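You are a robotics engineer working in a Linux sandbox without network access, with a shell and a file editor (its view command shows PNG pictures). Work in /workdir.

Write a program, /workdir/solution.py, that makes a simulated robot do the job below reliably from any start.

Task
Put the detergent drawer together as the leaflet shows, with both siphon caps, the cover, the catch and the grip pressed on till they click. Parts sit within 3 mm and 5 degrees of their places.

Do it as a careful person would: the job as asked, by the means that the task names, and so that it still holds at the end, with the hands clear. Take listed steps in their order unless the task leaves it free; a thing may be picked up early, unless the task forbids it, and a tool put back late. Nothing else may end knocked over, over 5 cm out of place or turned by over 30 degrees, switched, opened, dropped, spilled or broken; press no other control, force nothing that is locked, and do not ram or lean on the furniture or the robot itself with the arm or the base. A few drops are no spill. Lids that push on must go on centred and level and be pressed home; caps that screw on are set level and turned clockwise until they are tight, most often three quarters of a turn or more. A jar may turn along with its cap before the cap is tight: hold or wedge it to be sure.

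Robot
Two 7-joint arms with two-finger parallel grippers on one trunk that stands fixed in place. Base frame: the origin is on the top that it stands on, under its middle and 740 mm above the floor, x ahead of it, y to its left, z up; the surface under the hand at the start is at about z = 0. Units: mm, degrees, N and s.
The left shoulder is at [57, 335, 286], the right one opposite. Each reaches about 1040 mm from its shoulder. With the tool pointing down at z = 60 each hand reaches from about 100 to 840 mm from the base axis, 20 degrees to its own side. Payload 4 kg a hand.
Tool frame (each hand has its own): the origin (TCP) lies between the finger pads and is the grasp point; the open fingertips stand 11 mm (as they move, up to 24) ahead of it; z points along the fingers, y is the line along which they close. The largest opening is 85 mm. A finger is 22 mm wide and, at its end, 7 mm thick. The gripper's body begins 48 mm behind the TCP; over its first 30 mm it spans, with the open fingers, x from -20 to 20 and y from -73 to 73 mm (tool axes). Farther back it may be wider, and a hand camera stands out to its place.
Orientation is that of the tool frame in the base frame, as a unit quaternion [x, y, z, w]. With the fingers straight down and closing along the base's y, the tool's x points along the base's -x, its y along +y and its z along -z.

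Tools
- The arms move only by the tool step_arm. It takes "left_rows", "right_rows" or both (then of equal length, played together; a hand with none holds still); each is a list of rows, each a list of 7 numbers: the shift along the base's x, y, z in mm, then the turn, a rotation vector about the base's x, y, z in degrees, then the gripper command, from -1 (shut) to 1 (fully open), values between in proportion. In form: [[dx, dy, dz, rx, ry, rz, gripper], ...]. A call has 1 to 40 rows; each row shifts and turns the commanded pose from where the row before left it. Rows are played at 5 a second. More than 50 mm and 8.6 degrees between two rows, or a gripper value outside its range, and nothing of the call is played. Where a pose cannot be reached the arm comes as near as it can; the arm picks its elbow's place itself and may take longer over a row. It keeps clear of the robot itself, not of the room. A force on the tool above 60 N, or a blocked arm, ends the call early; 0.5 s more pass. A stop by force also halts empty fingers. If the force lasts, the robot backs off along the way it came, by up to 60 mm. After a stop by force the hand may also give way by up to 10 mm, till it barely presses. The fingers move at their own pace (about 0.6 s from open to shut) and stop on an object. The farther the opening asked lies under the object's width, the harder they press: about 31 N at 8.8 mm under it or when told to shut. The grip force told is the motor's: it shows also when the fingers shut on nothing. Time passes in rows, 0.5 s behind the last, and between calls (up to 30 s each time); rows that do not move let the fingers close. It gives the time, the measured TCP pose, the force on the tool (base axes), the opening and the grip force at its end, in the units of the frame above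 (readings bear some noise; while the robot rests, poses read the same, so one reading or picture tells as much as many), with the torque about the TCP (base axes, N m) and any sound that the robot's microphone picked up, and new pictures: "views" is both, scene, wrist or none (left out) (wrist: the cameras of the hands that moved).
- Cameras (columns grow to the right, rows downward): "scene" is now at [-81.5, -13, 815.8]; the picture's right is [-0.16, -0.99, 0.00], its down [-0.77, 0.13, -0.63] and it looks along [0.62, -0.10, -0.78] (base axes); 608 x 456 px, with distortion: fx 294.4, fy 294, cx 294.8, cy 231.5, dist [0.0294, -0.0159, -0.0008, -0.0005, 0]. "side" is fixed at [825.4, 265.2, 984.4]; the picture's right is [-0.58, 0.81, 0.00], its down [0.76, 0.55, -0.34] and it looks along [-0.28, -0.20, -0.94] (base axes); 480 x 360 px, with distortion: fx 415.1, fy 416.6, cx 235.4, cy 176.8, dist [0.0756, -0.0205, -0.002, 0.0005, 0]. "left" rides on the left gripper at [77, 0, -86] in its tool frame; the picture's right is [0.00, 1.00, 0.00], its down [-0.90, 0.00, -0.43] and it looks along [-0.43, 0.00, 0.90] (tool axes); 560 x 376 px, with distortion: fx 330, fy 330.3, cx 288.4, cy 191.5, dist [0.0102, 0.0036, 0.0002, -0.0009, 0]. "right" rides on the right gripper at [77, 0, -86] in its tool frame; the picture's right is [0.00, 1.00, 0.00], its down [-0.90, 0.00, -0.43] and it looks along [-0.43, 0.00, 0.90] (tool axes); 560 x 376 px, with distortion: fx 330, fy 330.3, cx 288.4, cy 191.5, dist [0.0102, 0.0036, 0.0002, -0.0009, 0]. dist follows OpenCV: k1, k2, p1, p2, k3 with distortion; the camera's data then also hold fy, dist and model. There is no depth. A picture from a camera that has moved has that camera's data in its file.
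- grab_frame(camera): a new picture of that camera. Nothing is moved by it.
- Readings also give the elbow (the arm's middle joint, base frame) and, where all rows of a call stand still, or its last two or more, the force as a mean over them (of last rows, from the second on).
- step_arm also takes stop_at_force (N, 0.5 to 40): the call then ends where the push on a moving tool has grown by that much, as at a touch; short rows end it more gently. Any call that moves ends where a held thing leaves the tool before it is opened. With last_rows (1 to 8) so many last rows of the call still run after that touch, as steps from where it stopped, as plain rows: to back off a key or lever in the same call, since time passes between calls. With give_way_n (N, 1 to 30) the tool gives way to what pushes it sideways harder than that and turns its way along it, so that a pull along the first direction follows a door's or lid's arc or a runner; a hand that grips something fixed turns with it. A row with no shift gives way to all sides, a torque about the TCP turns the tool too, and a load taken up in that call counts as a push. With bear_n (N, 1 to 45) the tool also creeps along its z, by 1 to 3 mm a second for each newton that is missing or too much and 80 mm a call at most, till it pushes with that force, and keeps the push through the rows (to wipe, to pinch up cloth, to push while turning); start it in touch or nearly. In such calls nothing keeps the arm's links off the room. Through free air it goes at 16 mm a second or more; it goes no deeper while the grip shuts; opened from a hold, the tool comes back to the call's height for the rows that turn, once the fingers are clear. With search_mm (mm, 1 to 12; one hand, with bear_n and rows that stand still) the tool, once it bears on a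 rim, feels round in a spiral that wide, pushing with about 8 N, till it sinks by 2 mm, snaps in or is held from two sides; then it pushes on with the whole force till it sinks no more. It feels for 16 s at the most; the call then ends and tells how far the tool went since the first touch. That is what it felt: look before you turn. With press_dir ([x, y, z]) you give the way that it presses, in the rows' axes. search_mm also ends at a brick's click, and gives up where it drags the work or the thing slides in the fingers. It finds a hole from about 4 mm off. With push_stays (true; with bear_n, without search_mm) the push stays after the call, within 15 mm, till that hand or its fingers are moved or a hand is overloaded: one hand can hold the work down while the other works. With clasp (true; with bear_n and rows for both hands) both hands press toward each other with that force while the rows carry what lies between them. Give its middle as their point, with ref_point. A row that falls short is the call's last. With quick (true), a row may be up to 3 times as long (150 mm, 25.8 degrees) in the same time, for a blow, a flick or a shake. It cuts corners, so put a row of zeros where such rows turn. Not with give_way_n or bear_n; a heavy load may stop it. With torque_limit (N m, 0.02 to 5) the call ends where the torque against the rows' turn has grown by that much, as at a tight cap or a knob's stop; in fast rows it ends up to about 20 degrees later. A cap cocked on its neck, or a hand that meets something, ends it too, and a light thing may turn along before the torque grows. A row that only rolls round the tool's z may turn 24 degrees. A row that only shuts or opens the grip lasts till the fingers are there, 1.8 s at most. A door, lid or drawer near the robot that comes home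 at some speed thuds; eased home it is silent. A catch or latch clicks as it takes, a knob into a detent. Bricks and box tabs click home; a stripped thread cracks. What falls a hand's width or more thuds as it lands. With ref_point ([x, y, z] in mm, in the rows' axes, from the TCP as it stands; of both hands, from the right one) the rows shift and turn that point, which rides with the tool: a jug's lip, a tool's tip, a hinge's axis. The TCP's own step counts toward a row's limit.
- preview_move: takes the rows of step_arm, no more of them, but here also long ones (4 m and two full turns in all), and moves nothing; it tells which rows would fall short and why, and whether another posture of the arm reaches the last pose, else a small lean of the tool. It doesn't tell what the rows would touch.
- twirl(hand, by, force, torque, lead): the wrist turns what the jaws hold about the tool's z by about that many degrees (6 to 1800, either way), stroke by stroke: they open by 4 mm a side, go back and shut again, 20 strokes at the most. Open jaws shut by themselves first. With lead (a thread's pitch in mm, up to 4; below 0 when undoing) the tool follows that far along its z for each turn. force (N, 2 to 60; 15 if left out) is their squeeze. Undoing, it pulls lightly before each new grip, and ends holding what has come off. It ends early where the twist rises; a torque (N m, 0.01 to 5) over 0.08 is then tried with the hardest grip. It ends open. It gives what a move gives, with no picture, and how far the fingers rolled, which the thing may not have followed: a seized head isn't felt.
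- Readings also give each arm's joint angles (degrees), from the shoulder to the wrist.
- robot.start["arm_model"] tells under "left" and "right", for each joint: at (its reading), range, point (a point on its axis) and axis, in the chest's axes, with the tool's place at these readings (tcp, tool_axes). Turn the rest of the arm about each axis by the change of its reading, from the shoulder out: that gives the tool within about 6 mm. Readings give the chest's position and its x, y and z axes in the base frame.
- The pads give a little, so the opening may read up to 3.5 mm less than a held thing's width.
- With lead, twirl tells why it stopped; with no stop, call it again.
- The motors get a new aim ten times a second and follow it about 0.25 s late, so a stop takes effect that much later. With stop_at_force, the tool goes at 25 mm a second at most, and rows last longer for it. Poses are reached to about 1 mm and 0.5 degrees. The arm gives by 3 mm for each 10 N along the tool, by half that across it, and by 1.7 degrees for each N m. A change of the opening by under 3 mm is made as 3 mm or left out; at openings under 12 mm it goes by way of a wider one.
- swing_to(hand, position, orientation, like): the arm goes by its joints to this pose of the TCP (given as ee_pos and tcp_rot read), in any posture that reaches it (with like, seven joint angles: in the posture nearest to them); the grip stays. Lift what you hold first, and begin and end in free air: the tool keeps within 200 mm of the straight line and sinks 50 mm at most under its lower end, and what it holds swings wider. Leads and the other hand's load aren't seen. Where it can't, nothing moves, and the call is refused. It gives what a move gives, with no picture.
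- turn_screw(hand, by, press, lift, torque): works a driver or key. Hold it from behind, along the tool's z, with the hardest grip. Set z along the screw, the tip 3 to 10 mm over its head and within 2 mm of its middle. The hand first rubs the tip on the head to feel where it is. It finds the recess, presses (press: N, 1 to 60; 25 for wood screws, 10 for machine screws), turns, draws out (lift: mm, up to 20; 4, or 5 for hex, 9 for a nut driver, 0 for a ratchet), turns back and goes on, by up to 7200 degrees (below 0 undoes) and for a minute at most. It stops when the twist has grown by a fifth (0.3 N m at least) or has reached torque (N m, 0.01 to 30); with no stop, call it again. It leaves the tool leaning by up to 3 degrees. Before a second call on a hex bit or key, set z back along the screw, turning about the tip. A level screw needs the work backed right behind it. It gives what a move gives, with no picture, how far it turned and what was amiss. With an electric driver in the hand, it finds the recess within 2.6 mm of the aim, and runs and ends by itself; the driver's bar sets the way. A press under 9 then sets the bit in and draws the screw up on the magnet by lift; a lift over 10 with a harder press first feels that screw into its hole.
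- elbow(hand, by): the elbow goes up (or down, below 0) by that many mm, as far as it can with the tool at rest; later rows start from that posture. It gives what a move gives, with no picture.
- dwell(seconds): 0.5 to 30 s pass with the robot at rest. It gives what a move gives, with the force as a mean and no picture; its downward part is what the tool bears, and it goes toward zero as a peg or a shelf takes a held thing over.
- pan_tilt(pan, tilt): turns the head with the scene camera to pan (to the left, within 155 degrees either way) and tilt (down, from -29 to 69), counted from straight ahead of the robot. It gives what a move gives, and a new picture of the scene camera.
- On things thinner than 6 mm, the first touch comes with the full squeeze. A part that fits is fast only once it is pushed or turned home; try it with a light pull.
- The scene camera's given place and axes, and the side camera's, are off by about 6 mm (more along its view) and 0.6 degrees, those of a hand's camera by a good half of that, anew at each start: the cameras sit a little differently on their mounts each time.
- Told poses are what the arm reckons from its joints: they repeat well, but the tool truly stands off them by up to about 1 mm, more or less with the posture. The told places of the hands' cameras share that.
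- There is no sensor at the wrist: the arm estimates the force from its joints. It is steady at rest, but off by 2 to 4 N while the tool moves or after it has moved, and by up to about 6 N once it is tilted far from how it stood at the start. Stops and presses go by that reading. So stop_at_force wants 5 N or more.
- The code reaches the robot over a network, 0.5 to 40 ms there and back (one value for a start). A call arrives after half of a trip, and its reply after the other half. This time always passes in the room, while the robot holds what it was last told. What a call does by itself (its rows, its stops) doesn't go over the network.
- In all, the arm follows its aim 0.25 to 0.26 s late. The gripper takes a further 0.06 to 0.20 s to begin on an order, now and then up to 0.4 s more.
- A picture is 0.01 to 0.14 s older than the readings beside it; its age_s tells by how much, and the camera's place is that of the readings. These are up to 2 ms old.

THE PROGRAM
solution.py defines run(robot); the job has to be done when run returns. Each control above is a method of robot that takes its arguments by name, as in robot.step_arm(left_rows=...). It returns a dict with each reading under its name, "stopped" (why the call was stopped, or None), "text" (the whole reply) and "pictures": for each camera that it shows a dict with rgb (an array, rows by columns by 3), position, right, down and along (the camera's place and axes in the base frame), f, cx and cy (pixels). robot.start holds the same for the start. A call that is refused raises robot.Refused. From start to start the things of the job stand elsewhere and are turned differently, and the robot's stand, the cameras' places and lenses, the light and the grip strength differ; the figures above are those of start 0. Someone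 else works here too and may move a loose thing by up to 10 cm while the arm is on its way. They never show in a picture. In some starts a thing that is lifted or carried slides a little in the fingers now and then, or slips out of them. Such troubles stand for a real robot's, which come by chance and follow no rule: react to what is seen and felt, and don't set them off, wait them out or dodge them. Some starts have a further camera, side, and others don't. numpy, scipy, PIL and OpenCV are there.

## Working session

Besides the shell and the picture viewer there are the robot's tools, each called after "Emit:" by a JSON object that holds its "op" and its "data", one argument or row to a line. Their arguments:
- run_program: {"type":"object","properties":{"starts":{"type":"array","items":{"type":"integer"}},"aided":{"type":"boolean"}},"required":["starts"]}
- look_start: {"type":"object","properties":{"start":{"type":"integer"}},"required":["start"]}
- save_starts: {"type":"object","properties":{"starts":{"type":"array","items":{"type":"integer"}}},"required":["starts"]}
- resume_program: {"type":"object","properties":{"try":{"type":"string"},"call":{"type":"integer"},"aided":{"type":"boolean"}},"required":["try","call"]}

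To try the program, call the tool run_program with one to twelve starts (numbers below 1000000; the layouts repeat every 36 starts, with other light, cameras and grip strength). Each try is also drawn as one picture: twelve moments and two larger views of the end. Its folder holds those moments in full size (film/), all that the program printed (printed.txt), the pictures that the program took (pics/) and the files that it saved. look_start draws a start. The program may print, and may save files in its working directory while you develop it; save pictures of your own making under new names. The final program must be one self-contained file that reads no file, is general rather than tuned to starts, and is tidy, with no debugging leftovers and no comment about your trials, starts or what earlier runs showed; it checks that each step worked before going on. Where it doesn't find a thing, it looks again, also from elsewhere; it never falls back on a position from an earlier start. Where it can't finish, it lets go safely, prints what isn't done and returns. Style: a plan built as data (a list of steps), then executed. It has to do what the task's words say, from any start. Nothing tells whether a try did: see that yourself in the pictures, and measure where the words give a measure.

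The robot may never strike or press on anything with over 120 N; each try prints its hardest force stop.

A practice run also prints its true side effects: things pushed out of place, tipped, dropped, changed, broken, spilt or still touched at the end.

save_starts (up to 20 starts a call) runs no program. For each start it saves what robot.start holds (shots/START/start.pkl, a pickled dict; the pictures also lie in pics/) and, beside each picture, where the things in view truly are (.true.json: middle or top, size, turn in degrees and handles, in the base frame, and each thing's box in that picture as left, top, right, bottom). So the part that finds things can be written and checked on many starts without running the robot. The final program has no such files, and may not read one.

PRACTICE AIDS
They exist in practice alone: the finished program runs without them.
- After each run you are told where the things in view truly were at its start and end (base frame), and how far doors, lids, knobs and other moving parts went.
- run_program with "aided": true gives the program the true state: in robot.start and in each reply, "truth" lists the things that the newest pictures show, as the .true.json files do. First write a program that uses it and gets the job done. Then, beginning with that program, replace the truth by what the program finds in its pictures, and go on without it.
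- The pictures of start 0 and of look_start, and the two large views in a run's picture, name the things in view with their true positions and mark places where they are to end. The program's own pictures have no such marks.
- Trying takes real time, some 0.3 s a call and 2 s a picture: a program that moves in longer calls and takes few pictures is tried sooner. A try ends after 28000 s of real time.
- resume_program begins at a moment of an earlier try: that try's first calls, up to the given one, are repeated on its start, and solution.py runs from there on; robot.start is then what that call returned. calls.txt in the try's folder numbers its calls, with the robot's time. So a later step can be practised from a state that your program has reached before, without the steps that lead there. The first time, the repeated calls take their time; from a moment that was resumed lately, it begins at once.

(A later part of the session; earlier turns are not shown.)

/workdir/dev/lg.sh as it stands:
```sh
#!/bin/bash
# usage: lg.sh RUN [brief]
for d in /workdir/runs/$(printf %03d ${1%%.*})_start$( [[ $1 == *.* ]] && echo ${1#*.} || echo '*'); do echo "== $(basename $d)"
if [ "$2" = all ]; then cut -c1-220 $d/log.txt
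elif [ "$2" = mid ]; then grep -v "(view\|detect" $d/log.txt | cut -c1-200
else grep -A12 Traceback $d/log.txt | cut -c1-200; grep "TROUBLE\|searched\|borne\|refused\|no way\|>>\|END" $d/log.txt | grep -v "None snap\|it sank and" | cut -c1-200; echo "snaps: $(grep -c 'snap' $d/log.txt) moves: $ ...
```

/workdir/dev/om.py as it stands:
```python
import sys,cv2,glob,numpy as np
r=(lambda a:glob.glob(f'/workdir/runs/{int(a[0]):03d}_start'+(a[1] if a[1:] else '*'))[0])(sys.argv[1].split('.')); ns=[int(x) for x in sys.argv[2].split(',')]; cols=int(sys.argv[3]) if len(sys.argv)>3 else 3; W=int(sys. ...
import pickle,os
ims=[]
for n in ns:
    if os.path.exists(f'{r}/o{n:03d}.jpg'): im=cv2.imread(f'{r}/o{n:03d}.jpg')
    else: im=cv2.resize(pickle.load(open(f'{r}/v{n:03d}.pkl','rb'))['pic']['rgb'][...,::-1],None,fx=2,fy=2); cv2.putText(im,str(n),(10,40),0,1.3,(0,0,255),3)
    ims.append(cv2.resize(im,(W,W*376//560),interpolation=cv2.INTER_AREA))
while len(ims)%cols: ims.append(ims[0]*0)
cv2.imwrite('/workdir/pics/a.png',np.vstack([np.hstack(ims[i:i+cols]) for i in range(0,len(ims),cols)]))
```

```bash
cd /workdir && dev/lg.sh 22.19 all | awk -F'[][ ]' '$2>=170 && $2<=400' | grep -v "detect\|(view" | cut -c1-190 | head -120
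```

```text
[171 305s] set down [0.16 0.11 0.29] [-0.3  0.   1.1]
[173 308s] MOVE second siphon cap left 45 45 18 32 False True [591.66 160.94   3.59]
[178 321s] sight second siphon cap 0.88 231 [3.31 1.39 0.04] [ 0.01 -0.01  0.52]
[182 326s] gripped 16.9 18 [-0.51 -0.4  -1.12] [-1.3  1.7 -0.2]
[186 330s]    TRUE 33 siphon cap tool [ 0.65 -0.3   0.55] world [ 0.31 -0.85  0.06] tilt 89 90 down [-0.7  -0.    0.71]
[193 339s]    TRUE 34 siphon cap tool [ 0.77 -0.41  0.36] world [-0.31 -0.39 -0.8 ] tilt 179 0 down [0.71 0.   0.7 ]
[193 339s] in hand 0.92 204 16.9 [-1.98 -0.06  4.38] [ 0.05  3.28 -0.02]
[193 339s] measure 0.93 2753 [ 0.81 -0.02 -0.05] [ 0.21 -0.11 -0.04]
[193 339s] off 2.79
[196 342s]    TRUE 35 siphon cap tool [ 0.97 -0.54  0.24] world [-0.5  -0.51 -0.89] tilt 178 3 down [0.75 0.   0.66]
[196 342s] in hand 0.91 204 16.9 [-2.04 -0.    4.43] [-0.04  3.54  0.05]
[196 342s] measure 0.85 2934 [0.11 0.22 0.16] [-0.03 -0.13 -0.05]
[196 342s] off 1.21
[198 346s] pushed [-0.4  -0.89 31.1 ] [ 1.8 -0.1  1. ] 1 None
[199 358s]   >> step_arm stopped in row 8 (left hand): it sank and bears again, or is held from two sides; the commanded pose is now the measured one None
[199 358s] searched [-0.3  -5.39 20.4 ] [-0.1  0.   2.4] 1
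[200 360s] borne [ 0.4  -5.69 19.7 ] [-2.3  0.5 11. ] 1
[209 373s] measure 0.96 3163 [ 1.12 -2.01 -0.5 ] [0.21 0.17 0.3 ]
[212 380s] touched [ 0.04 -0.39  0.2 ] [-0.5  1.3  0.4] 1
[213 382s] pressed 18 [ 1.34 -0.89  0.  ] [-4.   2.5 18. ] 1
[214 384s] pressed 27 [ 2.54 -2.19 -0.3 ] [-4.4  1.9 26.9] 1
[215 386s] pressed 36 [ 3.94 -3.29 -0.1 ] [-6.   1.6 36. ] 1
[216 388s] pressed 45 [ 5.44 -4.79 -0.2 ] [-6.4  1.6 44.5] 1
[219 391s] measure 0.94 3217 [ 0.31 -0.21  0.01] [-0.03 -0.05 -0.14]
[219 391s] check 0.41 118 [-0.04  0.88  0.02] [-0.02  0.02  0.01]
[224 398s] measure 0.96 3582 [-0.22  0.43 -0.18] [ 0.2   0.08 -0.04]
[224 398s] check 0.44 175 [-0.11  1.2  -0.02] [-0.01  0.1   0.  ]
[224 398s] TROUBLE the second siphon cap is not home
[227 401s] measure 0.96 3388 [ 0.17 -0.05  0.01] [ 0.01  0.05 -0.  ]
[231 407s] measure 0.93 3017 [ 0.33 -0.21  0.3 ] [-0.12 -0.24  0.05]
[235 414s] measure 0.89 2508 [-0.72 -0.13  0.18] [-0.22  0.26  0.03]
[238 420s] measure 0.97 3242 [ 0.38 -0.34  0.25] [-0.09 -0.05 -0.09]
[238 420s] tumbled [(0.94, 244, array([582., 149.,  24.]), 180), (0.67, 106, array([579., 146.,  25.]), 167), (0.62, 110, array([579., 149.,  27.]), 14)]
[238 420s]    TRUE siphon cap [582.0, 148.0, 24.0] 180 -157.0
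[238 420s]    TRUE siphon cap [582.0, 213.0, 24.0] 0 -168.0
[238 420s] MOVE second siphon cap left 5 5 15.14 29.14 True False [699.94 150.    39.02]
[244 446s] gripped 10.4 15.14 [-0.06  0.23 -0.81] [-0.8  1.9  0.9]
[248 452s]    TRUE 43 siphon cap tool [10.07 -4.25 12.42] world [ -3.75 -10.76 -11.99] tilt 156 180 down [-0.06 -0.06  1.  ]
[252 460s]    TRUE 44 siphon cap tool [10.09 -3.04 13.39] world [ 11.1    0.95 -12.88] tilt 156 180 down [-0.06 -0.05  1.  ]
[252 460s] in hand 0.19 289 9.9 [0.12 0.04 0.47] [ 0.02 -0.09  0.03]
[255 462s]    TRUE 45 siphon cap tool [12.41 -4.4   8.81] world [13.38  2.21 -8.19] tilt 165 179 down [-0.07 -0.06  1.  ]
[255 462s] in hand 0.16 292 9.6 [-0.04  0.06 -0.55] [0.03 0.   0.04]
[258 469s] set down [ 0.72 -1.    4.58] [0.1 1.1 1. ]
[262 472s] MOVE second siphon cap left 0 0 18 32 False True [593.93 158.62   3.88]
[266 480s] sight second siphon cap 0.57 242 [0.52 4.49 0.03] [-0.07  0.36 -0.  ]
[266 480s] TROUBLE the second siphon cap is not where it was
[270 484s] measure 0.07 2882 [-0.07 -0.58 -0.06] [ 0.01 -0.    0.05]
[273 491s] measure 0.13 2999 [ 0.38 -0.44 -0.14] [ 0.02  0.   -0.09]
[276 498s] measure 0.04 3340 [ 0.13 -0.54 -0.02] [-0.01 -0.   -0.14]
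[279 505s] measure 0.13 2393 [ 0.47 -0.37 -0.23] [ 0.07  0.   -0.2 ]
[279 505s] tumbled [(0.72, 175, array([651., 108.,  24.]), 1), (0.45, 0, array([795., 176.,  40.]), 148), (0.44, -3, array([795., 175.,  41.]), 148)]
[279 505s]    TRUE siphon cap [716.0, 152.0, 24.0] 180 -25.0
[279 505s]    TRUE siphon cap [650.0, 107.0, 24.0] 0 -40.0
[279 505s] MOVE second siphon cap left 3 3 16.53 25.53 True False [700. 125.   0.]
[285 540s] gripped 17.2 16.53 [-0.16  0.47 -0.17] [-1.   0.7 -0.2]
[289 544s]    TRUE 52 siphon cap tool [-4.41 -0.02 -5.71] world [-4.02 -0.89  5.92] tilt 20 0 down [ 0.05 -0.    1.  ]
[292 548s]    TRUE 53 siphon cap tool [-5.57 -0.6  -5.25] world [-2.14 -4.86  5.55] tilt 20 0 down [ 0.06 -0.    1.  ]
[292 548s] in hand 0.9 188 16.1 [-1.24 -0.07 -2.61] [ -0.05 -21.24   0.03]
[295 553s] set down [-0.13  0.12  7.22] [0.  0.8 1. ]
[299 557s] MOVE second siphon cap left 0 0 18 32 False True [593.93 158.62   3.88]
[303 562s] sight second siphon cap 0.55 247 [-1.03 -1.67  0.07] [ 0.16  0.05 -0.  ]
[303 562s] TROUBLE the second siphon cap is not where it was
[307 567s] measure 0.03 2014 [ 0.2   0.14 -0.15] [-0.01  0.01  0.41]
[311 574s] measure 0.06 1940 [ 0.12 -0.06 -0.03] [-0.   -0.   -0.19]
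[315 584s] measure 0.08 1083 [0.45 0.16 0.02] [0.03 0.01 0.05]
[318 589s] measure 0.07 2317 [ 1.21 -0.57  0.22] [-0.02 -0.   -0.08]
[318 589s] tumbled [(0.46, 2, array([773., 252.,  56.]), 133), (0.49, 12, array([773., 253.,  55.]), 128), (0.45, 1, array([773., 252.,  56.]), 133)]
[318 589s]    TRUE siphon cap [727.0, 196.0, 24.0] 180 12.0
[318 589s]    TRUE siphon cap [702.0, 121.0, 24.0] 0 12.0
[339 624s] measure 0.06 3208 [-0.01 -0.16 -0.03] [-0.   -0.    0.15]
[343 630s] measure 0.08 3391 [ 0.42 -0.16  0.1 ] [-0.01 -0.    0.03]
[347 637s] measure 0.06 3290 [ 0.18 -0.29 -0.04] [ 0.  -0.  -0.3]
[351 642s] measure 0.07 3246 [ 0.19  0.12 -0.24] [ 0.04  0.   -0.59]
[351 642s] tumbled [(0.73, 174, array([703., 122.,  24.]), 0), (0.48, 17, array([708., 118.,  28.]), 25), (0.4, -21, array([707., 119.,  30.]), 151)]
[351 642s]    TRUE siphon cap [727.0, 196.0, 24.0] 180 12.0
[351 642s]    TRUE siphon cap [702.0, 121.0, 24.0] 0 12.0
[351 642s] MOVE second siphon cap left 3 3 18.04 32.04 True False [700. 125.   0.]
[358 674s] gripped 17.7 18.04 [ 0.38  0.25 -0.37] [0.1 0.6 1. ]
[362 680s]    TRUE 70 siphon cap tool [ 2.89 -0.24 -1.  ] world [ 0.41 -2.81  1.17] tilt 13 0 down [-0.06 -0.    1.  ]
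[365 682s]    TRUE 71 siphon cap tool [ 2.87  0.64 -1.53] world [-0.98 -2.69  1.68] tilt 13 0 down [-0.05 -0.01  1.  ]
[365 682s] in hand 0.64 198 17.2 [-0.89  0.01  1.21] [-0.   10.29 -0.  ]
[368 688s] set down [-0.82 -0.13  2.55] [-1.4  0.7 -0.7]
[377 697s] MOVE second siphon cap left 0 0 18 32 False True [593.93 158.62   3.88]
[381 704s] sight second siphon cap 0.62 246 [-1.56  1.43  0.04] [-0.21  0.25 -0.  ]
[381 704s] hole -0.01
[385 708s] gripped 17.2 18 [-0.61 -0.09  0.47] [-0.8  1.8 -0.4]
[389 712s]    TRUE 75 siphon cap tool [ 2.62  0.02 -3.67] world [ 1.28 -2.3   3.66] tilt 1 0 down [0.   0.01 1.  ]
[392 715s]    TRUE 76 siphon cap tool [ 2.3   0.16 -3.66] world [ 0.32 -2.27  3.66] tilt 1 0 down [-0.  0.  1.]
[392 715s] in hand 0.74 203 17.2 [ 1.23 -0.07 -3.23] [-0.08 -1.3  -0.01]
[392 715s] measure 0.08 2336 [ 0.16  0.86 -0.05] [-0.07  0.01  0.35]
[392 715s] TROUBLE the body is not where it was
[394 718s]    TRUE 77 siphon cap tool [ 2.3   0.16 -3.66] world [ 0.32 -2.27  3.66] tilt 1 0 down [-0.  0.  1.]
[399 724s]    TRUE 78 siphon cap tool [ 2.22  0.27 -4.44] world [-1.78 -1.14  4.5 ] tilt 34 33 down [-0.4   0.38  0.84]
```

View /workdir/runs/022_start19/film.png

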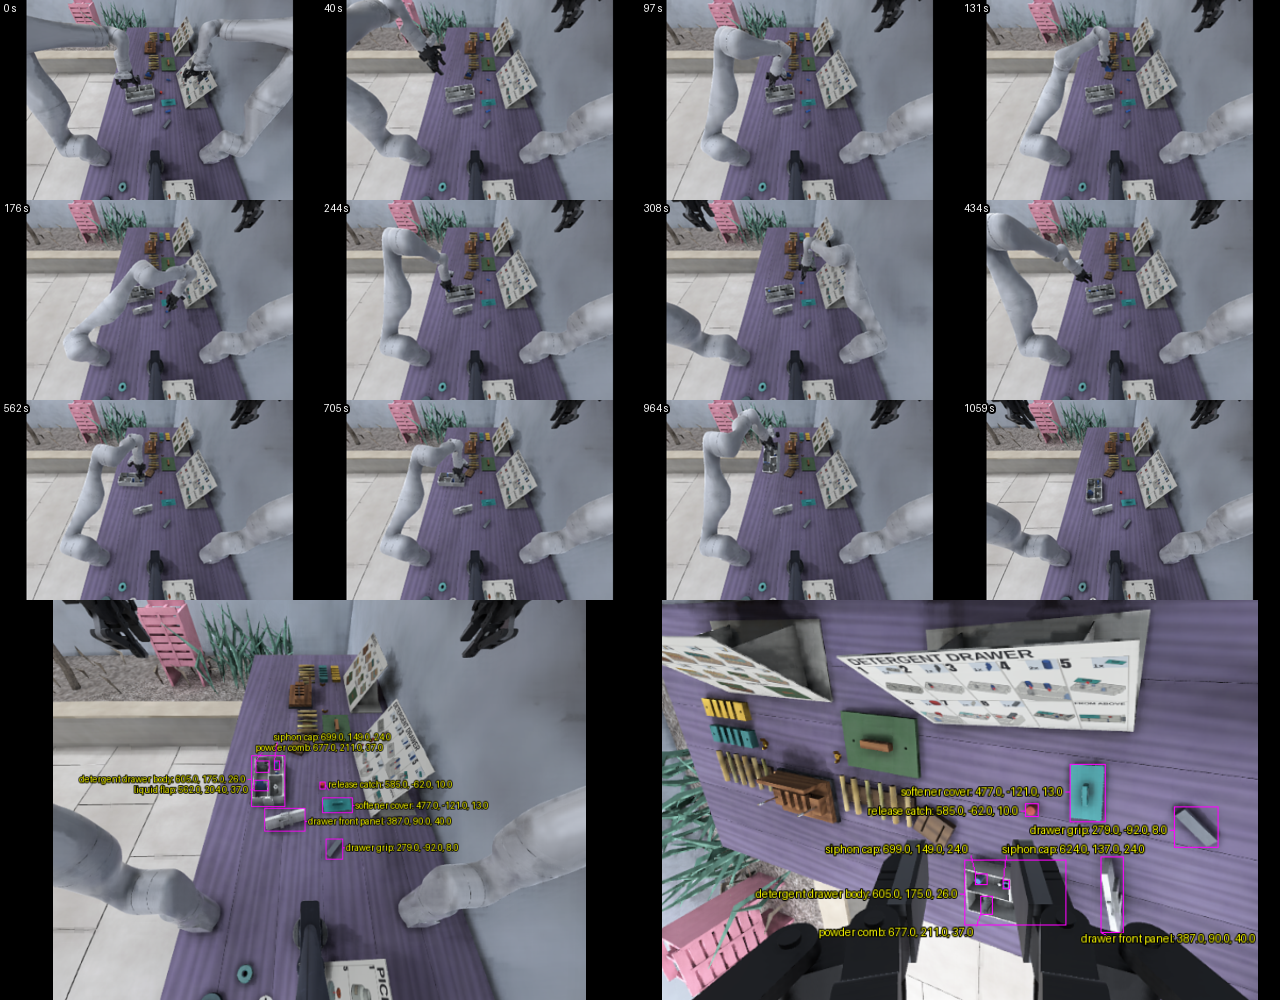

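```bash
cd /workdir && dev/lg.sh 22.19 all | awk -F'[][ ]' '$2>=90 && $2<=185' | grep -v "detect" | cut -c1-190 | head -80; grep -n "def hollow" -A22 src/d_vision.py
```

```text
[93 191s] gripped 17.9 18 [0.67 0.21 0.36] [-0.2  0.7 -1.4]
[97 194s]    TRUE 21 siphon cap tool [ 0.16 -0.05  0.2 ] world [ 0.14 -0.21 -0.07] tilt 90 90 down [-0.61 -0.    0.79]
[102 202s]    TRUE 22 siphon cap tool [-0.12 -0.26 -0.31] world [-0.1  -0.3   0.28] tilt 0 0 down [ 0.79 -0.    0.61]
[102 202s] in hand 0.93 155 17.9 [-0.05 -0.08  0.64] [ 0.06 -0.09 -0.05]
[105 208s] set down [ 0.1  -0.56  0.13] [ 1.7 -0.8  1.5]
[107 211s] MOVE first siphon cap left 0 0 18 32 False True [579.75 216.64   3.52]
[112 218s] sight first siphon cap 0.85 246 [-0.54 -0.78  0.02] [-0.04  0.12  0.  ]
[112 218s]   (view 23 )
[112 218s] hole -0.04
[116 223s] gripped 17.7 18 [0.09 0.32 0.35] [-0.5  0.6 -0.4]
[120 226s]    TRUE 24 siphon cap tool [-0.43  0.27  0.12] world [-0.49 -0.15 -0.12] tilt 0 0 down [-0.  0.  1.]
[126 232s]    TRUE 25 siphon cap tool [ 0.27  0.32 -0.18] world [ 0.16 -0.39  0.18] tilt 0 0 down [ 0. -0.  1.]
[126 232s] in hand 0.9 216 17.7 [ 0.2  -0.02 -0.01] [-0.04 -0.34  0.  ]
[126 232s] measure 0.96 2527 [ 0.63 -0.64  0.33] [-0.16 -0.13 -0.01]
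[126 232s]   (view 25 )
[126 232s] off 0.6
[129 236s]    TRUE 26 siphon cap tool [-0.45 -0.06  0.22] world [-0.41  0.2  -0.22] tilt 0 0 down [-0.01  0.    1.  ]
[129 236s] in hand 0.87 216 17.7 [ 0.23 -0.02  0.02] [ 0.   -0.24  0.  ]
[129 236s] measure 0.98 2444 [ 0.09  0.09 -0.08] [-0.08 -0.04  0.02]
[129 236s]   (view 26 )
[129 236s] off 0.54
[131 244s] pushed [ 0.28 -0.14  1.79] [-1.1  1.   1. ] 0 None
[137 250s] measure 0.95 2582 [-0.18 -0.35 -0.1 ] [0.03 0.   0.02]
[137 250s]   (view 27 )
[140 256s] touched [0.49 0.   1.63] [0.  1.7 0.9] 0
[141 258s]   >> step_arm None snap
[141 258s] pressed 18 [ 0.59 -0.1   0.03] [-4.1  1.7 17.7] 1
[148 268s] sight second siphon cap 0.84 290 [-0.08  0.23  0.22] [-0.28  0.11 -0.27]
[148 268s]   (view 28 )
[148 268s] hole 0.23
[148 268s] MOVE second siphon cap right 7 8 18 32 False False [700.   -94.5    8.97]
[157 288s] sight second siphon cap 0.94 240 [-0.02 -1.04  0.07] [ 0.01 -0.    0.02]
[157 288s]   (view 29 )
[161 293s] gripped 17.9 18 [-0.35  0.21 -0.02] [0.3 0.6 0.1]
[165 297s]    TRUE 30 siphon cap tool [ 0.32  0.1  -0.13] world [-0.21 -0.28  0.09] tilt 90 90 down [ 0.13 -0.    0.99]
[168 299s]    TRUE 31 siphon cap tool [0.78 0.13 0.01] world [-0.13 -0.77 -0.11] tilt 90 90 down [0.13 0.   0.99]
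[168 299s] in hand 0.87 244 17.9 [ 0.08 -0.06 -0.27] [-0.   -0.21 -0.08]
[171 305s] set down [0.16 0.11 0.29] [-0.3  0.   1.1]
[173 308s] MOVE second siphon cap left 45 45 18 32 False True [591.66 160.94   3.59]
[178 321s] sight second siphon cap 0.88 231 [3.31 1.39 0.04] [ 0.01 -0.01  0.52]
[178 321s]   (view 32 )
[182 326s] gripped 16.9 18 [-0.51 -0.4  -1.12] [-1.3  1.7 -0.2]
360:def hollow(kind, T, view, among):
361-    """How much darker than its rim the socket of a part at T looks, from 0 to 1; None if it is hidden."""
362-    circle, socket = np.array([about_z(a)[:, 0] for a in range(0, 360, 15)]), np.r_[kind.socket, 0]
363-    points = apply(T, [circle * size for size in (0.25 * socket, 0.5 * socket, 0.75 * socket, (socket + kind.shape.high) / 2)])
364-    if angle(view.eye - T[:3, 3], -T[:3, 2]) > 62 or view.shows(points).mean() < 0.9 or hidden(among, view.eye, points[1]).any():
365-        return None
366-    light = view.sample(view.image, points).sum(-1)
367-    return 1 - np.percentile(light[:3], 30) / np.median(light[3])
```

```bash
cd /workdir && cat src/d_vision.py
```

```text
# ---------------------------------------------------------------- seeing

def camera_pose(picture):
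    T = pose(*picture["position"])
    T[:3, :3] = Rotation.from_matrix(np.stack([picture["right"], picture["down"], picture["along"]], 1)).as_matrix()
    return T


class View:
    """A picture, its camera's pose, and the shapes (with their poses) that ride along in it: the fingers, then their load."""

    def __init__(self, picture, camera, own=()):
        self.lens, self.pose, self.own = picture, camera, own
        self.eye = self.pose[:3, 3]
        rgb = np.asarray(picture["rgb"], np.float32)
        self.size = np.array(rgb.shape[1::-1])
        self.image = cv2.GaussianBlur(255 * (rgb / 255) ** 0.7, (0, 0), 0.7)
        self.earlier, self.likenesses = [], {}
        self.grain = max(np.percentile(norm(self.image[1:] - self.image[:-1]), 40), 0.8)
        rgb = cv2.GaussianBlur(rgb, (0, 0), 0.8)
        self.light, self.clipped = np.log(rgb + 8), rgb > 245
        self.tint = self.light[..., ::2] - self.light[..., 1:2]
        self.table = np.zeros(2, np.float32)
        self.open = np.ones(rgb.shape[:2], np.float32)
        self.open = self.past(own)

    def past(self, among):
        """The part of the picture that these shapes, at their poses, leave open."""
        mask = np.ones_like(self.open)
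        for shape, T in among:
            for solid in shape.solids:
                corners = self.pixels(apply(T, solid.corners)).clip(-2000, 2000)
                cv2.fillConvexPoly(mask, cv2.convexHull(corners.astype(np.int32)), 0)
        return self.open * cv2.erode(mask, np.ones((5, 5)))

    def pixels(self, points):
        x, y, z = np.moveaxis((points - self.eye) @ self.pose[:3, :3], -1, 0)
        z = np.maximum(z, 0.25 * np.hypot(x, y) + 1e-6)
        x, y = x / z, y / z
        k1, k2, p1, p2 = self.lens["dist"][:4]
        r = np.minimum(x * x + y * y, 2.5)
        bulge = 1 + k1 * r + k2 * r * r
        return np.stack([self.lens["f"] * (x * bulge + 2 * p1 * x * y + p2 * (r + 2 * x * x)) + self.lens["cx"],
                         self.lens["fy"] * (y * bulge + 2 * p2 * x * y + p1 * (r + 2 * y * y)) + self.lens["cy"]], -1)

    def sample(self, layer, points):
        """A layer of the picture at a grid of points; zero outside the picture."""
        return cv2.remap(layer, np.atleast_3d(self.pixels(points)).astype(np.float32), None, cv2.INTER_LINEAR)

    def shows(self, points):
        return self.sample(self.open, np.reshape(points, (1, -1, 3)))[0] > 0.9

    def tint_near(self, colour):
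        """The pixels' tints less the table's, an overexposed channel being taken as bright as that colour would make it."""
        wanted = np.float32(np.insert(self.table + colour, 1, 0))
        excess = self.light - wanted
        light = self.light + self.clipped * np.minimum(excess.max(-1, keepdims=True) - excess, 0.35)
        return np.where(self.clipped.all(-1, keepdims=True), np.float32(WHITE), light[..., ::2] - light[..., 1:2] - self.table)

    def likeness(self, colours):
        """How much each pixel is of one of these colours, from 0 to 1."""
        for red, blue in set(colours) - set(self.likenesses):
            tint = self.tint_near((red, blue))
            along, across = (tint @ np.float32(axis) / (red * red + blue * blue) for axis in ((red, blue), (-blue, red)))
            self.likenesses[red, blue] = np.minimum(np.minimum(along - 0.35, 1.8 - along) / 0.25, (0.45 - abs(across)) / 0.15).clip(0, 1)
        return np.max([self.likenesses[colour] for colour in colours], 0)

    def edge_field(self):
        """For each pixel the nearby edge, as a vector of twice its normal's angle; only edges that the earlier images share."""
        fields = []
        for image in (self.image, *self.earlier):
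            gx, gy = (cv2.Sobel(image, -1, *order) / 8 for order in ((1, 0), (0, 1)))
            size = np.hypot(norm(gx), norm(gy))
            weight = (size > 0.8 * cv2.dilate(size, np.ones((3, 3)))) * self.open / (size ** 2 + 40)
            fields.append(cv2.GaussianBlur(np.dstack([(gx * gx - gy * gy).sum(-1) * weight, (2 * gx * gy).sum(-1) * weight]), (0, 0), 1.2))
        return np.where((norm(fields[0]) < norm(fields[-1]))[..., None], fields[0], fields[-1])

    def bare(self):
        """How much each pixel is of the table's colour, from 0 to 1."""
        return np.clip(2.5 - norm(self.tint_near((0, 0))) / 0.035, 0, 1).astype(np.float32)


def commonest_tint(view, points, expected=None):
    tints = view.sample(view.tint, points[None])[0][view.shows(points)]
    if expected is not None:
        tints = np.vstack([tints[norm(tints - expected) < 0.17], expected])
    counts, *bins = np.histogram2d(*tints.T, [np.arange(-0.6, 0.8, 0.01)] * 2)
    counts = ndimage.gaussian_filter(counts, 1.5)
    peak = [b[i] for b, i in zip(bins, np.unravel_index(counts.argmax(), counts.shape))]
    return np.median(tints[norm(tints - peak) < 0.05], 0)


@dataclass
class Fit:
    """A pose, the share of the expected edges that show, their length in pixels, and that of the plain ones among them."""
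    pose: np.ndarray
    support: float
    length: float
    evidence: float = 0.0

    @property
    def score(self):
        return (self.support - 0.45) * self.length


def hidden(among, eye, points, margin=0.0):
    """Which points the shapes in among, at their poses, hide from eye."""
    mask = np.zeros(len(points), bool)
    for shape, T in among:
        mask |= shape.hides(apply(inverse(T), eye), apply(inverse(T), points), margin)
    return mask


def edges_near(shape, T, view, reach, among, index=None):
    """For the edge points that view should show: the nearest edge in the picture, its offset and weight."""
    if index is None:
        index = shape.seen_from(apply(inverse(T), view.eye))
        index = index[~hidden([*among, *view.own], view.eye, apply(T, shape.points[index]), 0.8)]
    at = view.pixels(apply(T, shape.points[index]))
    inside = ((at > 5) & (at < view.size - 6)).all(1)
    index, at = index[inside], at[inside]
    if not len(index):
        return None
    step = view.pixels(apply(T, shape.points[index] + shape.steps[index])) - at
    along = unit(step)
    across = along[:, ::-1] * (-1, 1)
    offsets = np.arange(-reach - 1, reach + 1.01, 0.5)
    lines = at[:, None] + offsets[:, None] * across[:, None]
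    profiles = np.mean([[cv2.remap(image, (lines + a * along[:, None]).astype(np.float32), None, cv2.INTER_CUBIC,
                                   borderMode=cv2.BORDER_REPLICATE) for image in (view.image, *view.earlier)] for a in (-1.5, 0, 1.5)], 0)
    slope = 1 / np.mean(1 / (norm(profiles[:, :, 2:] - profiles[:, :, :-2]) + 0.01), 0)
    before, here, after, offsets = slope[:, :-2], slope[:, 1:-1], slope[:, 2:], offsets[2:-2]
    peaks = np.where((here >= before) & (here > after), here * np.exp(-(offsets / reach) ** 2), 0)
    best = np.arange(len(index)), peaks.argmax(1)
    offset = offsets[best[1]] + 0.25 * (before[best] - after[best]) / np.minimum(before[best] - 2 * here[best] + after[best], -1e-6)
    strength = np.where(peaks[best] > 0, here[best], 0)
    washed_out = profiles[0, :, 2 * reach:2 * reach + 5].mean(-1).min(1) > 243
    return dict(view=view, points=shape.points[index], found=at + offset.clip(-reach, reach)[:, None] * across, across=across,
                length=norm(step) * np.where(washed_out, 0.2, 1), clear=np.clip(strength / view.grain / 2 - 1, 0, 1),
                strong=np.clip(strength / 25, 0, 1))


def fit(shape, start, views, give, frame=None, reaches=(6, 3, 2, 2), among=(), index=None):
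    """Moves shape from start onto the edges in the views; give is how far it may go along and about frame's axes."""
    frame = pose(*apply(start, shape.middle)) if frame is None else frame
    local, move, give = inverse(frame) @ start, np.zeros(6), np.asarray(give, float)

    def misfit(move, edges):
        T = frame @ pose(*move) @ local
        return np.concatenate([((e["view"].pixels(apply(T, e["points"])) - e["found"]) * e["across"]).sum(1) for e in edges])

    for reach in reaches:
        edges = [e for view in views if (e := edges_near(shape, frame @ pose(*move) @ local, view, reach, among, index))]
        if not edges:
            return Fit(start, 0.0, 0.0)
        length, clear, strong = (np.concatenate([e[key] for e in edges]) for key in ("length", "clear", "strong"))
        trust = length * clear * strong / max(length.sum(), 100) * 400 / reach
        for _ in range(4):
            error = misfit(move, edges)
            J = np.stack([misfit(move + 0.01 * step, edges) - error for step in np.eye(6)], 1) * 100
            weight = trust / (1 + (error / (0.25 * reach)) ** 2)
            move = move - np.linalg.solve(J.T @ (J * weight[:, None]) + np.diag(give ** -2), J.T @ (error * weight) + move / give ** 2)
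    agree = clear * np.clip(2 - abs(misfit(move, edges)) / 0.6, 0, 1)
    return Fit(frame @ pose(*move) @ local, agree @ length / length.sum(), length.sum(), (agree * np.sqrt(strong)) @ length)


def in_batches(function, items, size=100):
    return np.concatenate([function(items[k:k + size]) for k in range(0, len(items), size)])


def fit_widely(shape, start, view, give, frame, ranges, among=()):
    """The fit near start, unless one of the moves that ranges span (along and about frame's axes) leads to a clearly better one."""
    index = shape.seen_from(apply(inverse(start), view.eye))
    at = view.pixels(apply(start, shape.points[index]))
    index = index[((at > -30) & (at < view.size + 30)).all(1)]
    if not len(index):
        return Fit(start, 0.0, 0.0)
    index = index[::len(index) // 250 + 1]
    points = apply(start, shape.points[index])
    step = view.pixels(apply(start, shape.points[index] + shape.steps[index])) - view.pixels(points)
    normals = np.c_[step[:, 1] ** 2 - step[:, 0] ** 2, -2 * step[:, 0] * step[:, 1]] / (norm(step)[:, None] + 1e-6)
    moves = np.array(list(itertools.product(*ranges)), float)
    field = view.edge_field() * view.past(among)[..., None]

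    def score(moves):
        turned = apply(inverse(frame), points) @ Rotation.from_rotvec(moves[:, 3:], degrees=True).as_matrix().transpose(0, 2, 1)
        return (view.sample(field, apply(frame, turned + moves[:, None, :3])) * normals).sum((1, 2))

    scores = in_batches(score, moves)
    peaks = np.flatnonzero(scores == ndimage.maximum_filter(scores.reshape([len(r) for r in ranges]), 5).ravel())
    starts = [frame @ pose(*moves[k]) @ inverse(frame) @ start for k in peaks[np.argsort(-scores[peaks])[:4]]]
    fits = [fit(shape, T, [view], give, frame, (3, 2, 2), among) for T in (start, *starts)]
    away = [norm(apply(f.pose, shape.corners) - apply(start, shape.corners)).max() for f in fits]
    return max(zip(fits, away), key=lambda pair: pair[0].evidence / max(pair[0].length, fits[0].length, 1) - 0.06 * np.sqrt(pair[1]))[0]


def calibrate(picture, opening):
    """The pose of a hand's camera in the tool's frame, from where it sees its own fingers."""
    view, fingers = View(picture, NOMINAL_CAMERA), finger_shape(opening)
    marks = np.flatnonzero(fingers.marked)
    slope = np.hypot(*[norm(cv2.Sobel(view.image, -1, *order)) for order in ((1, 0), (0, 1))])
    slope = cv2.GaussianBlur(slope.clip(0, 150), (0, 0), 1)
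    shifts = np.array(list(itertools.product(np.arange(-8, 8.1, 0.5), np.arange(-8, 8.1, 0.5), np.arange(-15, 15.1, 1.5))))
    shifts = shifts @ view.pose[:3, :3].T
    seen = in_batches(lambda some: view.sample(slope, fingers.points[marks] + some[:, None]).mean(1), shifts)
    found = fit(fingers, pose(*shifts[seen.argmax()]), [view], (5, 5, 5, 0.3, 0.3, 0.3), view.pose, (3, 2, 2), index=marks)
    return inverse(found.pose) @ view.pose


def outline_template(shape, T, level, eyes, cell):
    """What the outlines seen from all eyes enclose of the plane at height level (above 0), and a rim round it (below 0)."""
    corners = apply(T, shape.corners)
    corners[:, :2] -= apply(T, shape.middle)[:2]
    outlines = [corners[:, :2] + (level - corners[:, 2:]) * (eye[:2] - corners[:, :2]) / (eye[2] - corners[:, 2:]) for eye in eyes]
    half = int((min(abs(o).max() for o in outlines) + 10) / cell) + 1
    inside = np.ones((2 * half + 1,) * 2, np.float32)
    for outline in outlines:
        inside *= cv2.fillConvexPoly(inside * 0, cv2.convexHull(((outline / cell + half) * 16).astype(np.int32)), 1, cv2.LINE_8, 4)
    rim = cv2.dilate(inside, np.ones((3, 3)), iterations=int(7 / cell)) - inside
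    return inside / inside.sum() - rim / rim.sum()


def outline_matches(kind, rest, views, centre, extent, yaws, count=1, among=(), bounds=()):
    """The poses of that rest, within extent of centre, whose outline best fits the kind's colour in all views."""
    near = extent < 40
    level = kind.level or min(apply(rest, kind.shape.middle)[2], apply(rest, kind.shape.corners)[:, 2].mean())
    cell = (1.0 if near else 2.0) * (1 if kind.shape.radius < 60 else 2)
    steps = np.arange(-int((extent + kind.shape.radius + 15) / cell), int((extent + kind.shape.radius + 15) / cell) + 1) * cell
    grid = np.stack(np.broadcast_arrays(steps + centre[0], steps[:, None] + centre[1], level), -1)
    seen = np.array([view.sample(view.past(among), grid) > 0.9 for view in views])
    like = np.array([view.sample(view.likeness(kind.colours), grid) for view in views])
    inland = np.min([offset - grid @ side for side, offset in bounds] + [np.full(grid.shape[:2], np.inf)], 0)
    hull = np.where(seen.any(0) & (inland > 30), np.where(seen, like, 1).min(0), 0.3).astype(np.float32)
    eyes = [view.eye - (*centre[:2], 0) for view in views if near and view.shows((*centre[:2], level))[0]] or [np.array([0, 0, 1e5])]
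    turned = [pose(rz=yaw) @ rest for yaw in yaws]
    scores = np.array([cv2.filter2D(hull, -1, outline_template(kind.shape, T, level, eyes, cell), borderType=cv2.BORDER_REPLICATE)
                       for T in turned])
    best = np.where((norm(grid[..., :2] - centre[:2]) <= extent) & (inland > 65), scores.max(0), -1)
    matches = []
    for _ in range(count):
        at = np.unravel_index(best.argmax(), best.shape)
        if best[at] > 0.25:
            T = turned[scores[:, at[0], at[1]].argmax()]
            matches.append(shifted(T, (*(grid[at] - apply(T, kind.shape.middle))[:2], 0)))
        best[norm(grid - grid[at]) < 0.6 * kind.shape.radius] = -1
    return matches


def colour_share(kind, T, views):
    """How much of the thing's middle has its colour, where the views show it."""
    inner = apply(T, (kind.shape.points + kind.shape.middle) / 2)
    like = np.concatenate([view.sample(view.likeness(kind.colours), inner[None])[0][view.shows(inner)] for view in views])
    return like.mean() if len(like) else 0.0


def spun(T, shape, degrees):
    """T turned about the upright through the shape's middle."""
    middle = pose(*apply(T, shape.middle))
    return middle @ pose(rz=degrees) @ inverse(middle) @ T


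def rated(shape, found, views, among):
    """A fit to several views, judged by each on its own, as the cameras' poses are a little off."""
    if len(views) < 2:
        return found
    each = [fit(shape, found.pose, [view], (2, 2, 1, 0.3, 0.3, 0.5), reaches=(3, 2), among=among) for view in views]
    length = sum(f.length for f in each)
    return Fit(found.pose, sum(f.support * f.length for f in each) / max(length, 1), length)


def settle(kind, guess, views, among=(), riders=()):
    """The fit of a thing that rests near guess; riders are shapes that sit on it, with their poses in its frame."""
    shape = kind.shape
    views = [view for view in views if view.shows(apply(guess, shape.points)).mean() > 0.25]
    if not views:
        return Fit(guess, 0.0, 0.0)
    spin = 0 if kind.turns > 2 and abs(guess[2, 2]) > 0.9 else 12
    if kind is LEAFLET:
        starts = [fit_against_table(shape, guess, views)]
    else:
        starts = outline_matches(kind, guess, views, apply(guess, shape.middle), 16, range(-spin, spin + 1, 3)) + [guess]
    give, among = (8, 8, 1 if shape.radius > 50 else 0.2, 0.3, 0.3, spin + 0.1), [*among, *[(rider, starts[0] @ T) for rider, T in riders]]
    found = max((fit(shape, T, views, give, among=among) for T in starts), key=lambda f: f.score)
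    found = rated(shape, found, views, among)
    return found if colour_share(kind, found.pose, views) > max(0.2, 1.15 - found.support) else Fit(guess, 0.0, 0.0)


def search(kind, rests, views, centre, extent, among, bounds, riders=()):
    """All fits of a kind of thing that rests within extent of centre."""
    fits = []
    for rest in rests:
        upright = abs(rest[2, 2]) > 0.9
        yaws = [0] if upright and kind.turns > 2 else range(0, 180, 10)
        for T in outline_matches(kind, rest, views, centre, extent, yaws, 4, among, bounds):
            guesses = [spun(T, kind.shape, turn) for turn in ((0,) if upright and kind.turns > 1 else (0, 180))]
            if kind is LEAFLET:    # it leans back from the work
                guesses = [max(guesses, key=lambda guess: guess[:3, 1] @ (guess[:3, 3] - centre))]
            fits.append(max((settle(kind, guess, views, among, riders) for guess in guesses), key=lambda f: f.support))
    return fits


def coloured_cells(kind, views, cells, among):
    """For each of a grid of points, how surely all views that see it show the kind's colour there."""
    likes, shown = [], []
    for view in views:
        like = view.likeness(kind.colours)
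        if kind.colours == [GREY]:
            step = np.subtract(GREY, WHITE)
            like = like * ((cv2.GaussianBlur(view.tint_near(GREY), (0, 0), 1) - WHITE) @ step / (step @ step) * 2.5 - 0.75).clip(0, 1)
        likes.append(view.sample(cv2.morphologyEx(np.float32(like), cv2.MORPH_CLOSE, np.ones((5, 5))), cells))
        shown.append(view.sample(view.open, cells) > 0.9)
    likes, shown = np.array(likes), np.array(shown)
    likely = (likes * shown > 0.3).sum(0) > 1
    for view, seen in zip(views, shown) if likely.any() else ():
        seen[likely] &= ~in_batches(functools.partial(hidden, among, view.eye, margin=0.5), cells[likely], 10000)
    return np.where(shown, likes, 1).min(0) * likely * (shown.sum(0) > 1)


def search_tumbled(kind, views, centre, among, guesses):
    """Fits of a thing that may lie anyhow near centre, in or against others: a swarm of poses climbs into its colour."""
    shape, cell, size, random = kind.shape, 2.5, (128, 128, 54), np.random.default_rng(0)
    corner = np.r_[centre[:2] - 160, -5]
    cells = corner + cell * np.moveaxis(np.indices(size), 0, -1)
    matter = coloured_cells(kind, views, cells.reshape(-1, size[2], 3), among).reshape(size) * (cells[..., 2] >= 0)
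    if matter.sum() < 5:
        return []
    rim = random.permutation(len(shape.points))[:80]
    outward = unit(shape.faces[rim].sum(1))
    points = np.vstack([shape.points[rim] - 1.5 * outward, shape.filling[0][:80], shape.points[rim] + 4 * outward]) - shape.middle
    weights = np.repeat((1, 1, -1.5), 80)

    def score(poses):
        at = (points @ Rotation.from_quat(poses[:, 3:]).as_matrix().transpose(0, 2, 1) + poses[:, None, :3] - corner) / cell
        return ndimage.map_coordinates(matter, np.moveaxis(at, -1, 0), order=1) @ weights

    swarm = np.c_[random.choice(cells.reshape(-1, 3), 6000, p=matter.ravel() / matter.sum()), unit(random.normal(size=(6000, 4)))]
    scores = in_batches(score, swarm, 500)
    for stride in np.geomspace(1, 0.15, 48):
        moved = swarm + stride * random.normal(size=swarm.shape) * np.repeat((4, 0.1), (3, 4)) * (random.random(swarm.shape) < 0.5)
        better = in_batches(score, moved, 500)
        swarm[better > scores], scores = moved[better > scores], np.maximum(better, scores)
        best = np.argsort(-scores)[:int(0.9 * len(scores))]
        swarm, scores = swarm[best], scores[best]
    starts = [pose(*p[:3], *Rotation.from_quat(p[3:]).as_rotvec(degrees=True)) @ pose(*-shape.middle) for p in swarm[:20]]
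    fits = [fit(shape, T, views, (4, 4, 4, 8, 8, 8), reaches=(6, 4, 3, 2), among=among) for T in (*starts, *guesses)]
    fits = [f for f in fits if score(np.r_[apply(f.pose, shape.middle), Rotation.from_matrix(f.pose[:3, :3]).as_quat()][None])[0] > 0.5 * scores[0]]
    return [rated(shape, f, views, among) for f in sorted(fits, key=lambda f: -f.score)[:3]]


def fit_against_table(shape, start, views):
    """Fits only the outline that a large thing has against the table, whatever is printed on it."""
    outlines = [copy.copy(view) for view in views]
    for view in outlines:
        view.image = np.dstack([cv2.GaussianBlur(cv2.medianBlur(view.bare(), 5), (0, 0), 1) * 100] * 3)
    return fit(shape, start, outlines, (40, 40, 1, 0.3, 0.3, 10), reaches=(40, 20, 10, 5)).pose


def hollow(kind, T, view, among):
    """How much darker than its rim the socket of a part at T looks, from 0 to 1; None if it is hidden."""
    circle, socket = np.array([about_z(a)[:, 0] for a in range(0, 360, 15)]), np.r_[kind.socket, 0]
    points = apply(T, [circle * size for size in (0.25 * socket, 0.5 * socket, 0.75 * socket, (socket + kind.shape.high) / 2)])
    if angle(view.eye - T[:3, 3], -T[:3, 2]) > 62 or view.shows(points).mean() < 0.9 or hidden(among, view.eye, points[1]).any():
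        return None
    light = view.sample(view.image, points).sum(-1)
    return 1 - np.percentile(light[:3], 30) / np.median(light[3])
```

```bash
cd /workdir && grep -h "\] hole" runs/01[789]_*/log.txt runs/02*_*/log.txt | awk '{print $NF}' | sort -n | uniq -c | awk '{printf "%s:%s ", $2, $1}'; echo; python dev/om.py 22.19 28,34 2 640; cat dev/lib.py
```

```text
-0.06:1 -0.04:2 -0.03:2 -0.02:10 -0.01:33 -0.0:18 0.0:43 0.01:30 0.02:9 0.03:8 0.04:8 0.05:6 0.06:2 0.07:2 0.08:2 0.1:1 0.11:2 0.23:2 0.25:1 0.29:2 0.3:2 0.31:1 0.33:2 0.34:1 0.35:1 0.36:1 0.37:2 0.39:3 0.4:3 0.41:1 0.43:3 0.44:3 0.45:3 0.46:1 0.47:1 0.48:1 0.49:2 0.51:1 0.52:1 0.53:5 0.54:1 0.55:2 0.56:1 0.57:1 0.58:1 0.6:1 0.62:1 0.63:1 0.65:1 0.68:2 
import glob,pickle,json,time,sys
for _f in sorted(glob.glob('/workdir/src/*.py')): exec(compile(open(_f).read(),_f,'exec'))
np.set_printoptions(precision=2,suppress=True,linewidth=200)
def draw(view,items,f=2,crop=True,m=25):
    im=cv2.resize(np.asarray(view.lens['rgb'])[...,::-1],None,fx=f,fy=f,interpolation=cv2.INTER_CUBIC); al=[]
    for sh,T in items:
        idx=sh.seen_from(apply(inverse(T),view.eye)); uv=(view.pixels(apply(T,sh.points[idx]))+.5)*f-.5; al.append(uv)
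        for u,v in uv.clip(-100,5000): cv2.circle(im,(int(u*16),int(v*16)),12,(0,255,255),-1,cv2.LINE_AA,4)
    if crop and al:
        uv=np.vstack(al); a=np.maximum(uv.min(0)-m,0).astype(int); b=np.maximum(uv.max(0)+m,a+5).astype(int); im=im[a[1]:b[1],a[0]:b[0]]
    return im
def tile(ims,W=1800):
    rows=[];cur=[];w=0
    for im in ims:
        if not im.size: continue
        if w+im.shape[1]>W and cur: rows.append(cur);cur=[];w=0
        cur.append(im[:,:W]);w+=cur[-1].shape[1]
    rows.append(cur); out=[]
    for r in rows:
        H=max(i.shape[0] for i in r); R=np.zeros((H,W,3),'u1'); x=0
        for i in r: R[:i.shape[0],x:x+i.shape[1]]=i; x+=i.shape[1]
        out.append(R)
    return np.vstack(out)
NAMES={'detergent drawer body':(BODY,4),'drawer front panel':(PANEL,-4),'drawer grip':(GRIP,0),'liquid flap':(FLAP,0),'powder comb':(COMB,0),'release catch':(CATCH,0),'siphon cap':(CAP,0),'slotted drying stand':(STAND,0),'softener cover':(COVER,0),'detergent drawer leaflet':(LEAFLET,0)}
def true_pose(t):
    k,dx=NAMES[t['name']]; T=pose(*t['centre'],rz=t['yaw'])
    if k is CAP: return k,T@pose(ry=90)@pose(z=-19.5)
    return k,T@pose(-dx,0,-t['size'][2]/2)
def truth(s):
    th={}
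    for f in sorted(glob.glob(f'/workdir/shots/{s}/pics/*.true.json')):
        for t in json.load(open(f))['things']:
            if t['name'] in NAMES: th[(t['name'],tuple(t['centre']))]=(t['name'],*true_pose(t))
    return list(th.values())
def start(s): return pickle.load(open(f'/workdir/shots/{s}/start.pkl','rb'))
STARTS=[i for i in range(36) if i!=26]
GRID=np.stack(np.meshgrid(np.arange(150,800,10),np.arange(-150,350,10),[0]),-1).reshape(-1,3).astype(float)
def handview(pic,M,w,table=None):
    v=View(pic,M,[(finger_shape(w),camera_pose(pic)@inverse(NOMINAL_CAMERA))]); v.table=commonest_tint(v,GRID) if table is None else table; return v
def loadpic(r,n):
    p=json.load(open(f'/workdir/runs/{r}/pics/{n}.json')); p['rgb']=cv2.imread(f'/workdir/runs/{r}/pics/{n}.png')[...,::-1].copy(); return p
def note(*a): print(*a)
def record(*a): pass
def overlay(*a): pass
def trace(*a): pass
def rundir(r): return (lambda a:glob.glob(f'/workdir/runs/{int(a[0]):03d}_start'+(a[1] if a[1:] else '*'))[0])(str(r).split('.'))
def runview(r,n):
    d=pickle.load(open(f'{rundir(r)}/v{n:03d}.pkl','rb')); v=View(d['pic'],d['tool']@d['camera'],[(finger_shape(d['opening']),d['tool'])]); v.table=d['table']; v.d=d; return v
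class R: pass
def runjob(r):
    o=R(); d=rundir(r); s=int(d.split('start')[1]); o.start=start(s%36); o.start['pictures']={c:loadpic(d.split('/')[-1],'000_'+c) for c in('left','right','scene')}; return Job(o),s
def tell(*a): pass
```

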